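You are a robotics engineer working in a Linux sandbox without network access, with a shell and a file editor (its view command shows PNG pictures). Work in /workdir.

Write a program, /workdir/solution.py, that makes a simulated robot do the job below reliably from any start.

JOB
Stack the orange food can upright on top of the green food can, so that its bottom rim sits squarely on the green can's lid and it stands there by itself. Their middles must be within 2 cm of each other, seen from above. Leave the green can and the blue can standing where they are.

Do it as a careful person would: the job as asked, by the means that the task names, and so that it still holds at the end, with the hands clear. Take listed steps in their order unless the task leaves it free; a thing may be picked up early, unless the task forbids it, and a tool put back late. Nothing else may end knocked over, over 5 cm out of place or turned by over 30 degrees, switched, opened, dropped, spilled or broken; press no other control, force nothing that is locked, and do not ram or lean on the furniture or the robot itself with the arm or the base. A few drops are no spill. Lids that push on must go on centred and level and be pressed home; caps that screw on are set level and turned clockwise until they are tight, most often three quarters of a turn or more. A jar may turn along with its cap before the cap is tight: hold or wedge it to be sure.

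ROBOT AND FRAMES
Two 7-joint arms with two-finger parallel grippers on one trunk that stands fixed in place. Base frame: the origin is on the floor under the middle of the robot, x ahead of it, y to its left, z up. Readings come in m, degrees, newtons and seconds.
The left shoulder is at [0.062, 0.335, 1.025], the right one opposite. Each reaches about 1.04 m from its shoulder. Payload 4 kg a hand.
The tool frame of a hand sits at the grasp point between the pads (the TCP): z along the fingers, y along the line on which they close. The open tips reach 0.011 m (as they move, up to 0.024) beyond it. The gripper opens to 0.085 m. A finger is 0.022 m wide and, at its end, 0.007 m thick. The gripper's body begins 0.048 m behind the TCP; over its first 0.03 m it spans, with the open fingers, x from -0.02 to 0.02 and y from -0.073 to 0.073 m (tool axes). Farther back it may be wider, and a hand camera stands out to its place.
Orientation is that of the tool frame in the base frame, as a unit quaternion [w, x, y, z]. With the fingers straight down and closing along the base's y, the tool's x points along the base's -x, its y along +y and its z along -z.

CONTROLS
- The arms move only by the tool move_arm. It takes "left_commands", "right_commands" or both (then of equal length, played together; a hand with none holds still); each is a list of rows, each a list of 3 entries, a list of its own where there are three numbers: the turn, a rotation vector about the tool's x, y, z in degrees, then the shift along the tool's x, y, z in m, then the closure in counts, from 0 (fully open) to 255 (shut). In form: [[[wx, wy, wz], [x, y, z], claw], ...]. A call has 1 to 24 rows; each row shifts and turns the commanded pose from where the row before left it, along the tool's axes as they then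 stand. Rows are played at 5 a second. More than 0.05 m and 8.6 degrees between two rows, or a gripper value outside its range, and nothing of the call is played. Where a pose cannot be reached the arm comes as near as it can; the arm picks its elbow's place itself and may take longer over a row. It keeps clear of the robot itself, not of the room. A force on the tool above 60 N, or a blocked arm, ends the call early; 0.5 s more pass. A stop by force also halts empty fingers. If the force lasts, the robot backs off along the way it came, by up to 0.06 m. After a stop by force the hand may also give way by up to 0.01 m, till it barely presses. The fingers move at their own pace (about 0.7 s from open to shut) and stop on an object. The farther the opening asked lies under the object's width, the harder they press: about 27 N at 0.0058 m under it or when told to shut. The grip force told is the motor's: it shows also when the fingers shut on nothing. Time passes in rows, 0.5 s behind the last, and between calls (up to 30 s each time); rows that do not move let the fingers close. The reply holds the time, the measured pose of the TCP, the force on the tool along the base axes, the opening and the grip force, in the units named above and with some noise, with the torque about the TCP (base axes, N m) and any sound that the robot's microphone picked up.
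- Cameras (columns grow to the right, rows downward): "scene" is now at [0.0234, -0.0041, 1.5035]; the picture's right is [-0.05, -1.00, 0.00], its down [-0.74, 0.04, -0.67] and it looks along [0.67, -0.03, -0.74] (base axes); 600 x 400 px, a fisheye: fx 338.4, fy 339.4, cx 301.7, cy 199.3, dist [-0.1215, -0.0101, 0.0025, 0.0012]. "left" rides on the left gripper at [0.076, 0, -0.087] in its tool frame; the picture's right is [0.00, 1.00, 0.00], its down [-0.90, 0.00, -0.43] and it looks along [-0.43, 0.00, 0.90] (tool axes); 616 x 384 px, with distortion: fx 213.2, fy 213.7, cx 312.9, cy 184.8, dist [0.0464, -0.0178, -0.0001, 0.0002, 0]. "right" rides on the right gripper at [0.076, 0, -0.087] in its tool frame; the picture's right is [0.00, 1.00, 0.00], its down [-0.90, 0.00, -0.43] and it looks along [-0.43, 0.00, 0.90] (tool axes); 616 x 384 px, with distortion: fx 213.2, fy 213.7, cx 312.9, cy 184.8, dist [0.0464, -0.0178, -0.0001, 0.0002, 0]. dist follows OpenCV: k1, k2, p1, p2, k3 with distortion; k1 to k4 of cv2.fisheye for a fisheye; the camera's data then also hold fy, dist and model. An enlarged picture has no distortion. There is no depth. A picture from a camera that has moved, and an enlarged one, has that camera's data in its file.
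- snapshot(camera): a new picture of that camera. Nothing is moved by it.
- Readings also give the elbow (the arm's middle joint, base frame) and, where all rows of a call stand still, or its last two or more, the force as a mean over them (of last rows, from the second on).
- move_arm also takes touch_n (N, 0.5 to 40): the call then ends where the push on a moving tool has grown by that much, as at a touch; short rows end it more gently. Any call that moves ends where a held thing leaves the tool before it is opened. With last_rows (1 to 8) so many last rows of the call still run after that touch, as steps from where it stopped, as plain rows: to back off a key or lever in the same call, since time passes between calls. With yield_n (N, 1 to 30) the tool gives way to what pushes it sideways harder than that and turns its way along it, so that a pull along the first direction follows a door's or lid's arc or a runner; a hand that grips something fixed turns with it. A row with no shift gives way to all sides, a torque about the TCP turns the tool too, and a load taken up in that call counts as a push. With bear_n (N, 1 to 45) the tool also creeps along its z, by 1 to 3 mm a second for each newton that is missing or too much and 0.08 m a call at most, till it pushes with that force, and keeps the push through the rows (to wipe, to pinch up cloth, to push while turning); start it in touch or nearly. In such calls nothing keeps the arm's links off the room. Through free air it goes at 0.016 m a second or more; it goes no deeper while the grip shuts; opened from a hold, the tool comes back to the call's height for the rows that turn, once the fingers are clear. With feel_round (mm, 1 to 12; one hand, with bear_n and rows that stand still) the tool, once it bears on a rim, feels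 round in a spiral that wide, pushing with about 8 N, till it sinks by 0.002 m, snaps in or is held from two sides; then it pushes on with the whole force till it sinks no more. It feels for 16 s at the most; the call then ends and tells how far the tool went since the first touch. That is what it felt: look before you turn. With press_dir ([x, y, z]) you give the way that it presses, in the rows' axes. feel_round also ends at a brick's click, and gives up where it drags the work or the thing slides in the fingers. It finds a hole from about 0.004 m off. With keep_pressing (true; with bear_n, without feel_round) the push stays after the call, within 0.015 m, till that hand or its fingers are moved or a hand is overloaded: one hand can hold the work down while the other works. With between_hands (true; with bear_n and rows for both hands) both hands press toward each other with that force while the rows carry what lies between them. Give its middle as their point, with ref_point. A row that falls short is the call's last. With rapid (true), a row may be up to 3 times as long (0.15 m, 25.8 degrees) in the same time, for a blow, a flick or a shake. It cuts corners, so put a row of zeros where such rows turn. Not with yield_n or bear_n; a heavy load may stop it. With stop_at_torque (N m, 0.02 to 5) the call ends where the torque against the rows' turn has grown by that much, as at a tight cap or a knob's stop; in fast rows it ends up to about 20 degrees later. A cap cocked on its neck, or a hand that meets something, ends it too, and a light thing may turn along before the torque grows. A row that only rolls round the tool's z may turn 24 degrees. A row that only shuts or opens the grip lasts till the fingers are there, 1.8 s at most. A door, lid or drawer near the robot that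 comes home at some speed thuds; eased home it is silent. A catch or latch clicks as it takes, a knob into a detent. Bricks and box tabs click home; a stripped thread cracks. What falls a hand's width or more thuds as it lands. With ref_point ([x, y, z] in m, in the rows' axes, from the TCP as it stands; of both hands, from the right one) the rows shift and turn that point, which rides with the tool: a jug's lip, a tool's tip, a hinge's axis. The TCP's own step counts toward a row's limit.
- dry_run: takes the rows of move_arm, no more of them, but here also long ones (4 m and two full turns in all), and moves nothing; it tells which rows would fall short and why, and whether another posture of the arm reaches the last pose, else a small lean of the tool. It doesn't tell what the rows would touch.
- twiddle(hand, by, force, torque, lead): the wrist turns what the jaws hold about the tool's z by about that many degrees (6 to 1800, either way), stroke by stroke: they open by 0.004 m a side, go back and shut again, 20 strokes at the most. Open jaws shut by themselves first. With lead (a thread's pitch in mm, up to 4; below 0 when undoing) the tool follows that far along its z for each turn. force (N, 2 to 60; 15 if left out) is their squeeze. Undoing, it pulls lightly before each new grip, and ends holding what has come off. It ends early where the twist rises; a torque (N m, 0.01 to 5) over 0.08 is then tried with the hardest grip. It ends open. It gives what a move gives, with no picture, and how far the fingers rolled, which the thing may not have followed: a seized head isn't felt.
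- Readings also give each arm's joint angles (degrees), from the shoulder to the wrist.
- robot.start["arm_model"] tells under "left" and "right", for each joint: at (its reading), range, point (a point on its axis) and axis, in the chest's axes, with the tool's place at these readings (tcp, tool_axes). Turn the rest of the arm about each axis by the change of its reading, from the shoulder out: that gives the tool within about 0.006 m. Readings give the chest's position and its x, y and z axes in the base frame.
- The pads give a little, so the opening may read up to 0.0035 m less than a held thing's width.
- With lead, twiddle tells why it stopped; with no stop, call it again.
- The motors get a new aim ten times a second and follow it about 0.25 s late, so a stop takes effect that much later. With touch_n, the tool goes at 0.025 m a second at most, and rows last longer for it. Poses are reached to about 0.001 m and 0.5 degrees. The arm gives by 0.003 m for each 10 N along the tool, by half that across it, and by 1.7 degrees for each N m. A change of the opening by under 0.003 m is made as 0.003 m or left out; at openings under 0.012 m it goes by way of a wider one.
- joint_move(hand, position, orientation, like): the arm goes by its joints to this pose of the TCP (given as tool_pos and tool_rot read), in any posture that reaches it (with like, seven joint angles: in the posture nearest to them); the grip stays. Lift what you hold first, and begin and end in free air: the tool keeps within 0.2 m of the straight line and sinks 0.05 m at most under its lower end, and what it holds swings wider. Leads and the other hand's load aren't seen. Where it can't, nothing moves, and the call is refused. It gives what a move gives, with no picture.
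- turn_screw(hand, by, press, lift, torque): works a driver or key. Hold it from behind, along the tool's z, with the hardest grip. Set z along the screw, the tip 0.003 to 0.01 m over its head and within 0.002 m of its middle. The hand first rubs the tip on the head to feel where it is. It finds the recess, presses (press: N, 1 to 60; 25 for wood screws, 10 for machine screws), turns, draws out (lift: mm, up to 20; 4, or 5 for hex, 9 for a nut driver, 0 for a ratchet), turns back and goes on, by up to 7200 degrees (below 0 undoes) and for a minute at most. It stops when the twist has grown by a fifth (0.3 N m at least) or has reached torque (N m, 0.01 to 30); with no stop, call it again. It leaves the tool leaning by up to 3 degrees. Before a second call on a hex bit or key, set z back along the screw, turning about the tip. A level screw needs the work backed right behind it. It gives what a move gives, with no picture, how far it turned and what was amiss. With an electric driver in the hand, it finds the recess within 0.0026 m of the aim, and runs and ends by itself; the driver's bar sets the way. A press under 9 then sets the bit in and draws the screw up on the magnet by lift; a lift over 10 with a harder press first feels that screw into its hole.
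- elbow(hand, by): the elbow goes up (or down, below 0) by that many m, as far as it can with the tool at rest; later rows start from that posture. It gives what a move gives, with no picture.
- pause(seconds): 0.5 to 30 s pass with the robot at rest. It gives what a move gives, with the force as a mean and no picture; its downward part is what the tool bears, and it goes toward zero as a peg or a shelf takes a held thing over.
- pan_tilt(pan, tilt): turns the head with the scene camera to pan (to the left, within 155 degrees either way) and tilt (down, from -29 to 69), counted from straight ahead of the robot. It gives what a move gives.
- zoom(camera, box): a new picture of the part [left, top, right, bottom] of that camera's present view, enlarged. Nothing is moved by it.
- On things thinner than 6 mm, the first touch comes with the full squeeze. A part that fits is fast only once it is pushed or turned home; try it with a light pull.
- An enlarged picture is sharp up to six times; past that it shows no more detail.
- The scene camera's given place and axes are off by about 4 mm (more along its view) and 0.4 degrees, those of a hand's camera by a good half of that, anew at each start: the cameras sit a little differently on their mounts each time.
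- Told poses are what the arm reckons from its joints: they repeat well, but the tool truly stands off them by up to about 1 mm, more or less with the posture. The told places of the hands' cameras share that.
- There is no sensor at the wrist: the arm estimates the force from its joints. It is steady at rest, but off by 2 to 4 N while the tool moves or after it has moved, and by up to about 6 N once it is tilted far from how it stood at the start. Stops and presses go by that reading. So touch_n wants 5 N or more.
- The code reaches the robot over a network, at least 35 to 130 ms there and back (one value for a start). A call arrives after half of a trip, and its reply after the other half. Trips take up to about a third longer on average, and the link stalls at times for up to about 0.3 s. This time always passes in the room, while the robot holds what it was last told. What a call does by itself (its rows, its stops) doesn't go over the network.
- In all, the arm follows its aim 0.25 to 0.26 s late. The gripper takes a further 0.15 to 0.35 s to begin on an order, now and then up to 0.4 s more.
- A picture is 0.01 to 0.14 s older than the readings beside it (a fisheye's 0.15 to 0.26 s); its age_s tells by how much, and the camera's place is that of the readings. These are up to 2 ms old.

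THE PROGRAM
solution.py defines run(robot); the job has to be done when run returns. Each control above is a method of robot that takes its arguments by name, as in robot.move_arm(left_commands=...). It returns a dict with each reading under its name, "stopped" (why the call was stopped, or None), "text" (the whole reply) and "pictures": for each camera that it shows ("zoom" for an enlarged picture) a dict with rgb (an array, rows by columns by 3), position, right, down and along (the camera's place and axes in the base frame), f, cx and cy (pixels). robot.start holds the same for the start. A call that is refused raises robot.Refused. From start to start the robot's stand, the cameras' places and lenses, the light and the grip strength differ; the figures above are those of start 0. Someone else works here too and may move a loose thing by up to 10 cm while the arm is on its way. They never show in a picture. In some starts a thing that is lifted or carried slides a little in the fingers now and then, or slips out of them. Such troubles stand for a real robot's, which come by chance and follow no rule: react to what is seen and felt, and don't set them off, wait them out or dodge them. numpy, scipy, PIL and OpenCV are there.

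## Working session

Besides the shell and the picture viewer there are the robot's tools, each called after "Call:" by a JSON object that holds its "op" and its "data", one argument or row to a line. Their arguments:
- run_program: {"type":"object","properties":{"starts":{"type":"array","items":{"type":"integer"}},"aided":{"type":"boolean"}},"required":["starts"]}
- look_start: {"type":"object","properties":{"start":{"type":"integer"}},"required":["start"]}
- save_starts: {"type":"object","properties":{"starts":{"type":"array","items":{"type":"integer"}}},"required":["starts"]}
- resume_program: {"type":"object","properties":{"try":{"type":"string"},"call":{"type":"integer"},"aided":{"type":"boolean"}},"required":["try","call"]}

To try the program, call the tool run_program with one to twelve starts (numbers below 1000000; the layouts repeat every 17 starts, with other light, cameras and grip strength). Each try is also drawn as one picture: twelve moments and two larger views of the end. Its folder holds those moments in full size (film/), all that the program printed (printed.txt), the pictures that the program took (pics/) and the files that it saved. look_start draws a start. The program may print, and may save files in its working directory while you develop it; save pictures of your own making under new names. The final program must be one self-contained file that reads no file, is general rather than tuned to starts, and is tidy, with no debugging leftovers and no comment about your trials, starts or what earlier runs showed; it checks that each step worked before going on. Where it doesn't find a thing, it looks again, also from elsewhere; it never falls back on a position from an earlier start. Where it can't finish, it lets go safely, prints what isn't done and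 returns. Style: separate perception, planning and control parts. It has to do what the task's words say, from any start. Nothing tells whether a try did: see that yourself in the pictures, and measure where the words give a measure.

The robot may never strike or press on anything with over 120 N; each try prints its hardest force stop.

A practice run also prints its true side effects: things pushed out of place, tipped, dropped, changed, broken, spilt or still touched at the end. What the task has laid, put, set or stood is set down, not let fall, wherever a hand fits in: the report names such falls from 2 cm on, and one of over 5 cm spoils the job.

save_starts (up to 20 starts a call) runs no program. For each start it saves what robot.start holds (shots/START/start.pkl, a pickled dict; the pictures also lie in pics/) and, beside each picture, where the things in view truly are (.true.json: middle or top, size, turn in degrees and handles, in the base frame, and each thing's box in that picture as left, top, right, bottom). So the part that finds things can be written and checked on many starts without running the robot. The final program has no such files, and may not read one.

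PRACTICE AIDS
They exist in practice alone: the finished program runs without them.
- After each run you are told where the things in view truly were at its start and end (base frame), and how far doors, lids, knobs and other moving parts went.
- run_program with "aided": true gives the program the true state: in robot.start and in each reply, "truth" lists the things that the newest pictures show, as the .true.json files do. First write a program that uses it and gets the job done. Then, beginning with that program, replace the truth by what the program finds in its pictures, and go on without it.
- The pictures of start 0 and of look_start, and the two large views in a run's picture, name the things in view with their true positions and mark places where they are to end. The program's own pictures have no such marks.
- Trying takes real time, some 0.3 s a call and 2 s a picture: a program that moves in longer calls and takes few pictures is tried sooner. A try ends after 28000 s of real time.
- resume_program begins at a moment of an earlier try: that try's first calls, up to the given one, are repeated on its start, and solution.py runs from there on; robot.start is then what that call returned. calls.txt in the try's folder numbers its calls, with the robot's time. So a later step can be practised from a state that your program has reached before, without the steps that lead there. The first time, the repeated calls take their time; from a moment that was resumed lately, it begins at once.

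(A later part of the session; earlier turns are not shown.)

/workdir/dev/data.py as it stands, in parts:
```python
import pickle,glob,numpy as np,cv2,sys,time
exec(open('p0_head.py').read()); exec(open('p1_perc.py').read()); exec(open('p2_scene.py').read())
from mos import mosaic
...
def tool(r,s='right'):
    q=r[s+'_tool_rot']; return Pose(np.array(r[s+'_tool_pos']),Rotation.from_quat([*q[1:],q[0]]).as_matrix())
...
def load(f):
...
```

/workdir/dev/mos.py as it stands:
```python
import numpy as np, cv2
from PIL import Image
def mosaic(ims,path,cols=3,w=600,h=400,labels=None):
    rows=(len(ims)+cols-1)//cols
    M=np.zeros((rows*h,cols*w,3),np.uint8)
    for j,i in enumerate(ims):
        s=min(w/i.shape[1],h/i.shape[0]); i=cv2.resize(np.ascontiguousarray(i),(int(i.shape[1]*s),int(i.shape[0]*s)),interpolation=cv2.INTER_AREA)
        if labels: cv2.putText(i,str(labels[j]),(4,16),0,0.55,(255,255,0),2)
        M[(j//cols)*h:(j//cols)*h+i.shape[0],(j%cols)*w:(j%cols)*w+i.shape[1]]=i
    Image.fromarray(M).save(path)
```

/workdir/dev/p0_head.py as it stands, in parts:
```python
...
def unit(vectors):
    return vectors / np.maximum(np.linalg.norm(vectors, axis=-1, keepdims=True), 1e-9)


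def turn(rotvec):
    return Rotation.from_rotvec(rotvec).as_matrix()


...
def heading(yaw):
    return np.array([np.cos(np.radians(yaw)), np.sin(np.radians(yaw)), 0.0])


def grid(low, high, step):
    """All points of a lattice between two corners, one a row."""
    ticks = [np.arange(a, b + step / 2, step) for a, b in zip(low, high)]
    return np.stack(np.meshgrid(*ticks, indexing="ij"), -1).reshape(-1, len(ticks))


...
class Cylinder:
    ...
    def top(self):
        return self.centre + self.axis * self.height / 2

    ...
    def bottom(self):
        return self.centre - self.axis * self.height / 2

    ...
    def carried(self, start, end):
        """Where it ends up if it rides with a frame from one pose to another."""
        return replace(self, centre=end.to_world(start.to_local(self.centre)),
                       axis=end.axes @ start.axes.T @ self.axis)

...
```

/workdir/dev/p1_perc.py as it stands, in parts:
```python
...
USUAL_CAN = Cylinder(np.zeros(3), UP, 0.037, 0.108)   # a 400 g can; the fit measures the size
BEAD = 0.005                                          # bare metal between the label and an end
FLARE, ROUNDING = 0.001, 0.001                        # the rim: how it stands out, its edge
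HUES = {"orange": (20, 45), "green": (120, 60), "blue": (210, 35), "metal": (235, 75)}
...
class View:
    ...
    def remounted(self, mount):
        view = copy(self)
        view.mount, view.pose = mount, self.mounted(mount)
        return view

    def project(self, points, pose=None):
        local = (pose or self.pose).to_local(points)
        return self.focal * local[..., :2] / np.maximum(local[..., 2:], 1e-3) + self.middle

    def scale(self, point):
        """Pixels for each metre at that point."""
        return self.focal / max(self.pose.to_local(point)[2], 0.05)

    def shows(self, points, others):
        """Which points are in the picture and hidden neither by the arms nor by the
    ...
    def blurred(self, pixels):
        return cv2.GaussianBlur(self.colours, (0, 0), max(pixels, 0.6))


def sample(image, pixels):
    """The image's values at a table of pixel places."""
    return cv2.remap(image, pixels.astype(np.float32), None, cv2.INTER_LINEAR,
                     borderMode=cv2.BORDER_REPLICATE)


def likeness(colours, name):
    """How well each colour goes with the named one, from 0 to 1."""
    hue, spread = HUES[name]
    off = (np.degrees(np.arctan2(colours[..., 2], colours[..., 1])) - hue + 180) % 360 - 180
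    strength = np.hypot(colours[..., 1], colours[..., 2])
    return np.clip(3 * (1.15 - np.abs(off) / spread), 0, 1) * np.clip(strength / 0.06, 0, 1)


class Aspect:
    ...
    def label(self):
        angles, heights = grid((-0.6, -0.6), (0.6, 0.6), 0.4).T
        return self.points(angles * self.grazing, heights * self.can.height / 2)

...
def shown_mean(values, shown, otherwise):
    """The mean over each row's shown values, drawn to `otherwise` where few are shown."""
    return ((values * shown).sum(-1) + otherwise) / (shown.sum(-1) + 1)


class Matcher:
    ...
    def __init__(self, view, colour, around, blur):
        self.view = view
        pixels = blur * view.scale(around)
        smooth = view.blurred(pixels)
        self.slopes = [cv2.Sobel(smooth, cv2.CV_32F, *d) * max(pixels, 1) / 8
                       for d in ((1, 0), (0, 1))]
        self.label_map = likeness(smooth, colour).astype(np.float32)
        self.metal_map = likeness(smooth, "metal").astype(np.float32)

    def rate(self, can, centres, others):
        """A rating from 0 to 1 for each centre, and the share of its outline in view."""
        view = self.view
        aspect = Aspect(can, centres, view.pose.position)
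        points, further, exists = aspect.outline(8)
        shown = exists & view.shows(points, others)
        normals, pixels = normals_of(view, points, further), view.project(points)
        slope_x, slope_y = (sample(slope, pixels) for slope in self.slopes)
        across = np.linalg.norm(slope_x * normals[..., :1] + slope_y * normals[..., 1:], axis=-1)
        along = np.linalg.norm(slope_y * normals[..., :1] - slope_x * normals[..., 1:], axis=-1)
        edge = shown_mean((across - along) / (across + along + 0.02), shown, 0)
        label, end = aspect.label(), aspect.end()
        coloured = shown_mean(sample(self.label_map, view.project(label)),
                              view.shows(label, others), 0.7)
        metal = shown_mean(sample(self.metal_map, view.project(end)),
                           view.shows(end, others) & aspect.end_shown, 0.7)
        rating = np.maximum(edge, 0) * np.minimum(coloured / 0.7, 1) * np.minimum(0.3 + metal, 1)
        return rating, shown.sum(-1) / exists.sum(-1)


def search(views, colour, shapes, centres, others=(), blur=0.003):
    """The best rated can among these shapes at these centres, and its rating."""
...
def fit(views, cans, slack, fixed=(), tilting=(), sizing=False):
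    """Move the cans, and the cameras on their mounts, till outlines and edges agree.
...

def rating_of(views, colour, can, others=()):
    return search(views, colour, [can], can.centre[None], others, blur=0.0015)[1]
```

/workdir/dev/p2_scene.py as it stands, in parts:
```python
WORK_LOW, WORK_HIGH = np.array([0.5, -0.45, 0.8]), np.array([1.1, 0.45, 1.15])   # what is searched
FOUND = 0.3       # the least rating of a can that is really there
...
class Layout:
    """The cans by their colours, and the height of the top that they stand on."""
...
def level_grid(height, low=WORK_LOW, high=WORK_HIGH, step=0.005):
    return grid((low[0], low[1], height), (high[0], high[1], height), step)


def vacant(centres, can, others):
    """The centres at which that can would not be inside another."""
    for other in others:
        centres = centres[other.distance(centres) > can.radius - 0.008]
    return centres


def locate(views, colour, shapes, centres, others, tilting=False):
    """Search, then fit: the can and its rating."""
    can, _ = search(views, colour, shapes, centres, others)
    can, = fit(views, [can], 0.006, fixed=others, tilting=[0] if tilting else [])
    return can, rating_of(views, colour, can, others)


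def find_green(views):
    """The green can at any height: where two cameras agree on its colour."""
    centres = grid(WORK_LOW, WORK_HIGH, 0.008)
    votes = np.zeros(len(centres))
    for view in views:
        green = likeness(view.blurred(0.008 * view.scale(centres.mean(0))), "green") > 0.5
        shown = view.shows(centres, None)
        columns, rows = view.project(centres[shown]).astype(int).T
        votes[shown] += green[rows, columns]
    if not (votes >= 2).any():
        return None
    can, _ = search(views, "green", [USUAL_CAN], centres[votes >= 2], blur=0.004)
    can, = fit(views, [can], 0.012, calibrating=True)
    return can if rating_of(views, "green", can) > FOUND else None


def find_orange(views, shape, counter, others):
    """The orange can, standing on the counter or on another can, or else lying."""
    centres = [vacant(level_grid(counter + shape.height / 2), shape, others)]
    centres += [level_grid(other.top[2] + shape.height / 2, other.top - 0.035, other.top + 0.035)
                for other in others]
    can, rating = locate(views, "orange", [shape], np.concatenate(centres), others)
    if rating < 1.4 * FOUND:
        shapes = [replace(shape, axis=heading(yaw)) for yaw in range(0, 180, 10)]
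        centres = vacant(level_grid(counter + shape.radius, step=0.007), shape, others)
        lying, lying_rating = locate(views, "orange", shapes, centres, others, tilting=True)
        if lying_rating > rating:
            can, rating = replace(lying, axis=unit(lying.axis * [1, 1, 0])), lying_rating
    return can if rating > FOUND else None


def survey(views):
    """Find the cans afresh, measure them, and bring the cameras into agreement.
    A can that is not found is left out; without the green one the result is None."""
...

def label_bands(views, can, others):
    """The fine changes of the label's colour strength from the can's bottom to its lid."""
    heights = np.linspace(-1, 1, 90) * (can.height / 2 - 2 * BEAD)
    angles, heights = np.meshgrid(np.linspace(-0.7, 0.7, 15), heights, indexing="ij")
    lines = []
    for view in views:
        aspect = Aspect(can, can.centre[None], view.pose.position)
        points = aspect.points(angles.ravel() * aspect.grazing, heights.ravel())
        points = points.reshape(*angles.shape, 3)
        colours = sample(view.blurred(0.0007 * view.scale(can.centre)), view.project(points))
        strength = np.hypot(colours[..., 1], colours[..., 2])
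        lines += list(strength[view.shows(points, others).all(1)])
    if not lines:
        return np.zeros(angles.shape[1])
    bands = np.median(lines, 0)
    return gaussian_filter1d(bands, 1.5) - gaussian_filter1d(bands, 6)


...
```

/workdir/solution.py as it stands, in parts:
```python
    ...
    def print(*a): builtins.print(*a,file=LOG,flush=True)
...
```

```bash
cd /workdir/dev; sed -i 's/^BEAD = 0.005 /BEAD = 0.006 /; s/^FLARE, ROUNDING = 0.001, 0.001 /FLARE, ROUNDING = 0.0005, 0.001/' p1_perc.py
python3 - <<'EOF'
s=open('p1_perc.py').read()
s=s.replace('''        self.metal_map = likeness(smooth, "metal").astype(np.float32)
''','''        self.metal_map = likeness(smooth, "metal").astype(np.float32)
        self.needs_lid = colour == "orange"      # that hue is the wood's too
''')
s=s.replace('''        label, end = aspect.label(), aspect.end()
        coloured = shown_mean(sample(self.label_map, view.project(label)),
                              view.shows(label, others), 0.7)
        metal = shown_mean(sample(self.metal_map, view.project(end)),
                           view.shows(end, others) & aspect.end_shown, 0.7)
        rating = np.maximum(edge, 0) * np.minimum(coloured / 0.7, 1) * np.minimum(0.3 + metal, 1)
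''','''        label = aspect.label()
        coloured = shown_mean(sample(self.label_map, view.project(label)),
                              view.shows(label, others), 0.7)
        rating = np.maximum(edge, 0) * np.minimum(coloured / 0.7, 1)
        if self.needs_lid:
            end = aspect.end()
            metal = shown_mean(sample(self.metal_map, view.project(end)),
                               view.shows(end, others) & aspect.end_shown, 0.7)
            rating *= np.minimum(0.3 + metal, 1)
''')
s=s[:s.index('def rating_of')]+'''def rating_of(views, colour, can, others=()):
    return search(views, colour, [can], can.centre[None], others, blur=0.0015)[1]


'''
open('p1_perc.py','w').write(s)
s=open('p2_scene.py').read()
a=s.index('def locate('); b=s.index('def label_bands')
s=s[:a]+'''def locate(views, colour, shapes, centres, others, tilting=False):
    """Search, then fit: the can and its rating."""
    can, _ = search(views, colour, shapes, centres, others)
    (can,), views = fit(views, [can], 0.006, fixed=others, tilting=[0] if tilting else [])
    return can, rating_of(views, colour, can, others)


def find_green(views):
    """The green can, at any height, and the views brought into agreement on it."""
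    centres = grid(WORK_LOW, WORK_HIGH, 0.008)
    votes = np.zeros(len(centres))
    for view in views:
        green = likeness(view.blurred(0.008 * view.scale(centres.mean(0))), "green") > 0.5
        shown = view.shows(centres, None)
        columns, rows = view.project(centres[shown]).astype(int).T
        votes[shown] += green[rows, columns]
    if not (votes >= 2).any():
        return None, views
    can, _ = search(views, "green", [USUAL_CAN], centres[votes >= 2], blur=0.004)
    (can,), views = fit(views, [can], 0.012)
    return (can if rating_of(views, "green", can) > FOUND else None), views


def find_orange(views, shape, counter, others):
    """The orange can, standing on the counter or on another can, or else lying."""
    centres = [vacant(level_grid(counter + shape.height / 2), shape, others)]
    centres += [level_grid(other.top[2] + shape.height / 2, other.top - 0.035, other.top + 0.035)
                for other in others]
    can, rating = locate(views, "orange", [shape], np.concatenate(centres), others)
    if rating < 1.4 * FOUND:
        shapes = [replace(shape, axis=heading(yaw)) for yaw in range(0, 180, 10)]
        centres = vacant(level_grid(counter + shape.radius, step=0.007), shape, others)
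        lying, lying_rating = locate(views, "orange", shapes, centres, others, tilting=True)
        if lying_rating > rating:
            can, rating = replace(lying, axis=unit(lying.axis * [1, 1, 0])), lying_rating
    return can if rating > FOUND else None


def survey(views):
    """Find and measure the cans afresh. Gives the layout, without the cans that were
    not found (None without the green one), and the views brought into agreement."""
    green, views = find_green(views)
    if green is None:
        return None, views
    cans = {"green": green}
    centres = vacant(level_grid(green.centre[2]), green, [green])
    blue, rating = locate(views, "blue", [green], centres, [green])
    if rating > FOUND:
        cans["blue"] = blue
    orange = find_orange(views, green, green.bottom[2], list(cans.values()))
    if orange is not None:
        cans["orange"] = orange
    fitted, views = fit(views, list(cans.values()), 0.004, sizing=True)
    return Layout(dict(zip(cans, fitted)), fitted[0].bottom[2]), views


def resting_guesses(can, within):
    """Shapes and centres for a can that may have been pushed along its support."""
    return [can], level_grid(can.centre[2], can.centre - within, can.centre + within, 0.004)


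def held_guesses(can, tool):
    """Shapes and centres for a can that may have slid or swung between the pads."""
    closing = tool.axes[:, 1]
    shapes = [replace(can, axis=turn(closing * np.radians(swing)) @ can.axis)
              for swing in range(-16, 17, 8)]
    slides = grid((-0.068, -0.016), (0.024, 0.016), 0.004)
    return shapes, can.centre + slides @ [can.axis, np.cross(closing, can.axis)]


def find_again(views, layout, colours, within, holder=None):
    """Those of the named cans that are within that distance of their places in the layout.
    `holder` is the pose of the hand that holds the orange one."""
    cans, tilting = {}, []
    for colour in colours:
        can, held = layout.cans[colour], holder is not None and colour == "orange"
        guesses = held_guesses(can, holder) if held else resting_guesses(can, within)
        free = held or can.tilt > 45
        others = [cans.get(name, other) for name, other in layout.cans.items() if name != colour]
        can, rating = locate(views, colour, *guesses, others, tilting=free)
        if rating > FOUND:
            tilting += [len(cans)] * free
            cans[colour] = can
    fixed = [can for name, can in layout.cans.items() if name not in colours]
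    fitted = fit(views, list(cans.values()), 0.004, fixed, tilting)[0] if cans else []
    return dict(zip(cans, fitted))


'''+s[b:]
open('p2_scene.py','w').write(s)
EOF
cat > t3.py <<'EOF'
from data import *
_loc=locate; R=[]
def locate(*a,**k):
    r=_loc(*a,**k); R.append(round(r[1],2)); return r
import data; data.locate=locate
for f in sorted(glob.glob('../runs/007*/shots.pkl'))[int(sys.argv[1])::2]:
    D=load(f); M={}; print(f[-18:-10]); bands=None
    for tag,V,T in D:
        views=list(V.values()); t0=time.time(); R.clear(); line=''
        e=lambda c,n: 'LOST' if c is None else (c.centre-T[n].centre)*1e3
        rel=lambda C:['REL',e(C['orange'],'orange')-e(C['green'],'green')] if 'orange' in C and 'green' in C else ['LOST']
        if tag=='survey' or (tag=='end' and T['orange'].centre[2]>1.05):
            L,views=survey(views); M={v.camera:v.mount for v in views}
            b=label_bands(views,L.cans['orange'],L.others('orange'))
            if bands is None: bands=b
            line=[e(L.cans.get('orange'),'orange'),*rel(L.cans),len(L.cans),round(L.cans['green'].radius*1e3,1),round(L.cans['green'].height*1e3,1),'bands',round(unit(b)@unit(bands),2),round(unit(b)[::-1]@unit(bands),2)]
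        else:
            views=[v.remounted(M[v.camera]) for v in views]
        if tag in('pre','near'):
            C=find_again(views,L,['orange','green','blue'] if tag=='pre' else ['orange'],0.02); line=[e(C.get('orange'),'orange'),len(C)]
            L.cans.update(C)
            if 'orange' not in C: L.cans['orange']=T['orange']
        if tag=='closed': grip=V['right'].tool; o0=L.cans['orange']
        if tag in('high','over'):
            tl=V['right'].tool; L.cans['orange']=o0.carried(grip,tl); C=find_again(views,L,['orange','green'],0.02,tl); o=C.get('orange')
            line=[e(o,'orange'),o and round(o.tilt,1),*rel(C)]
        if line: print('  ',tag,*line,R,round(time.time()-t0,1))
EOF
export OMP_NUM_THREADS=1 OPENBLAS_NUM_THREADS=1; (python3 t3.py 0 > /tmp/o0 2>&1 & python3 t3.py 1 >/tmp/o1 2>&1; wait); cat /tmp/o0 | tr -s ' '; grep -E "LOST|Error|start|over|end" /tmp/o1 | tr -s ' '
```

```text
_start10
 survey [-2.9 1.4 2.5] REL [ 0.7 1.2 -0.2] 3 37.0 106.5 bands 1.0 -0.08 [0.53, 0.51] 5.0
 pre [-2.2 1.3 3. ] 3 [0.52, 0.59, 0.59] 1.4
 near [-3.4 0.1 4.5] 1 [0.53] 0.1
 survey [-2.5 1.5 1.7] REL [ 1.3 0.9 -0.8] 3 37.0 106.7 bands 0.97 0.01 [0.52, 0.53] 4.3
 pre [-1.5 1. 2.9] 3 [0.5, 0.61, 0.59] 1.3
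 near [-3.3 -0.2 4.4] 1 [0.58] 0.1
 high [-0.8 0.1 3.6] 0.3 REL [2.3 0.5 0.3] [0.5, 0.63] 1.2
 over [-1.2 -0.1 1.3] 0.6 REL [-0. 0.3 -1.5] [0.5, 0.59] 1.1
 end [-4.8 0.3 4.2] REL [-0.1 0.1 -1.4] 3 36.8 106.1 bands 0.98 -0.06 [0.4, 0.49] 4.4
_start12
 survey [0. 2. 1.4] REL [ 0.8 0.4 -0.5] 3 37.2 107.6 bands 1.0 0.03 [0.54, 0.55] 4.7
 pre [0.4 1.7 2.3] 3 [0.52, 0.6, 0.59] 1.3
 near [-0.2 1. 3.6] 1 [0.58] 0.1
 high [1.4 0.4 2.4] 0.5 REL [ 2. -0. 0.3] [0.5, 0.61] 1.2
 over [1.4 1. 0.9] 0.3 REL [ 0.8 -0.5 -0.7] [0.52, 0.57] 1.2
 end [-0.3 1.9 2.6] REL [ 0. 0.5 -0.1] 3 37.0 107.1 bands 0.96 0.01 [0.42, 0.46] 4.7
_start15
 survey [-0.1 0.7 1.3] REL [-0.8 -0.3 0.3] 3 37.3 107.6 bands 1.0 0.05 [0.58, 0.54] 4.4
 pre [0.3 0.6 1. ] 3 [0.55, 0.55, 0.61] 1.4
 near [-0.4 1.1 0.8] 1 [0.59] 0.1
 survey [-0.1 1.2 1.3] REL [-0.7 0.3 0. ] 3 37.3 107.5 bands 0.98 0.04 [0.59, 0.55] 4.4
 pre [0.3 1. 1.1] 3 [0.55, 0.56, 0.61] 1.4
 near [-0.1 1.6 0.4] 1 [0.59] 0.2
 high [ 1.1 -0.3 3.3] 0.6 REL [-0.2 -1.4 3.4] [0.52, 0.56] 1.3
 over [0.4 0.1 1.1] 1.3 REL [-0.1 -0.5 -2.3] [0.52, 0.45] 1.2
 end [0.2 0.1 1.1] REL [ 0.2 -0.5 0.2] 3 37.2 107.5 bands 0.96 0.03 [0.49, 0.52] 4.6
7_start4
 survey [ 0.1 1.1 -0.1] REL [ 0.3 -0.1 -0.2] 3 37.3 107.6 bands 1.0 0.05 [0.55, 0.55] 4.0
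 pre [-0. 1.3 0.8] 3 [0.54, 0.6, 0.6] 1.1
 near [-0. 1.9 0.6] 1 [0.59] 0.1
 high [0.5 1. 2.3] 0.5 REL [0.7 0.2 1.6] [0.5, 0.61] 1.1
 over [ 0.5 0.7 -0.3] 0.6 REL [-0. -0. 0.] [0.55, 0.55] 1.0
 end [-0.5 1.3 0.7] REL [-0.3 0.5 0.3] 3 37.1 107.5 bands 0.95 -0.04 [0.41, 0.5] 4.0
7_start6
 survey [-1.7 -0.1 1.2] REL [-0.1 0.3 0.1] 3 37.3 107.7 bands 1.0 -0.02 [0.55, 0.52] 4.3
 pre [-0.5 0.4 1.1] 3 [0.54, 0.61, 0.58] 1.2
 near [2.1 0.5 1.4] 1 [0.56] 0.1
 survey [-1.7 0.3 1.2] REL [-0. 0.1 -0.3] 3 37.2 107.6 bands 0.99 -0.03 [0.54, 0.54] 4.1
 pre [-0.4 0.2 1.1] 3 [0.55, 0.61, 0.57] 1.1
 near [1.7 0.3 1.3] 1 [0.56] 0.1
 high [0.2 0.3 0.8] 0.8 REL [ 0.7 -0.3 0.5] [0.5, 0.63] 1.1
 over [ 0.7 -0.1 0.3] 1.0 REL [ 0.8 -0.6 0.2] [0.53, 0.58] 1.0
 end [-0.6 0.1 1.1] REL [ 0.1 -0.2 0.1] 3 37.2 107.6 bands 0.96 -0.05 [0.49, 0.49] 3.6
7_start8
 survey [-0.3 1.8 -1.3] REL [ 0.8 -0.3 -0.6] 3 37.3 107.9 bands 1.0 0.17 [0.59, 0.55] 3.9
 pre [ 0. 1.9 -0.6] 3 [0.56, 0.59, 0.6] 1.1
 near [-0.2 2.5 2. ] 1 [0.59] 0.1
 survey [-0.5 2.3 -1. ] REL [ 0.6 0.2 -0.6] 3 37.3 107.8 bands 0.98 0.14 [0.59, 0.55] 3.7
 pre [ 0. 2. -0.7] 3 [0.57, 0.59, 0.62] 1.1
 near [-0.4 2.7 1.9] 1 [0.59] 0.1
 survey [ 0.3 2.5 -1.5] REL [ 1.3 0.3 -0.8] 3 37.3 107.8 bands 0.91 0.09 [0.58, 0.55] 3.7
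 pre [ 0.7 2.3 -0.7] 3 [0.55, 0.59, 0.62] 1.2
 near [0.2 3. 1.5] 1 [0.62] 0.1
 survey [-0. 1.8 -0.8] REL [ 1.2 -0.1 -0.5] 3 37.3 107.8 bands 0.95 0.18 [0.57, 0.55] 3.5
 pre [ 0.6 1.9 -0.7] 3 [0.56, 0.59, 0.61] 1.0
 near [0.2 2.2 1.4] 1 [0.6] 0.1
 high [ 0.6 2.4 -2.2] 0.3 REL [ 1.2 -0.1 -1.3] [0.54, 0.63] 0.9
 over [ 1.2 0.6 -0.5] 7.1 REL [0.1 0.4 3.7] [0.49, 0.59] 0.9
 over [ 1.3 0.4 -0.5] 6.0 REL [-0.4 0.6 1.3] [0.48, 0.6] 0.9
 end [-1.4 2.2 -1. ] REL [-0.3 -0.2 -0.3] 3 37.1 107.8 bands 0.91 0.09 [0.45, 0.54] 3.4
_start11
 over [ 0.8 1.6 -0.4] 1.1 REL [-1. 1. -3.1] [0.48, 0.42] 1.2
 end [-0.8 1.6 1. ] REL [-0.5 0.4 -0.2] 3 36.9 107.1 bands 0.93 0.16 [0.48, 0.46] 4.1
_start13
 over [-0.3 -2. -1. ] 0.2 REL [-0.6 -0.5 -3.1] [0.52, 0.52] 1.2
 end [-1.5 -1.1 0.7] REL [-0.7 0.7 -1.2] 3 37.1 107.9 bands 0.96 0.09 [0.5, 0.48] 4.6
7_start3
 over [-1.2 -0.8 1.1] 0.1 REL [ 0.2 0.1 -0.4] [0.52, 0.57] 1.1
 end [-2.1 -0.1 2.7] REL [-0.2 0.8 0.1] 3 37.1 107.2 bands 0.97 0.0 [0.46, 0.48] 4.4
7_start5
 over [-0.7 -0.4 -1.1] 0.8 REL [-0.8 0.4 -2.7] [0.5, 0.57] 1.1
 end [-0.2 -0.8 0.6] REL [ 0.5 -0.2 -1.3] 3 37.0 107.7 bands 0.93 -0.0 [0.51, 0.5] 4.8
7_start7
 near LOST 0 [0.08] 0.1
 over [-2.3 -1.5 0.8] 0.7 REL [-1. 0. -0.] [0.54, 0.52] 1.0
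 end [-2.4 -1.1 1.5] REL [ 0.2 0.1 -0.5] 3 36.9 106.9 bands 0.95 -0.04 [0.42, 0.48] 4.0
7_start9
 over [-1.4 0.5 2.9] 0.3 REL [ 0.5 -1.9 -1.5] [0.49, 0.57] 1.0
 end [-3.9 0.4 4.2] REL [-0.8 -0.6 -0.8] 3 37.0 106.7 bands 0.96 -0.05 [0.47, 0.49] 3.6
```

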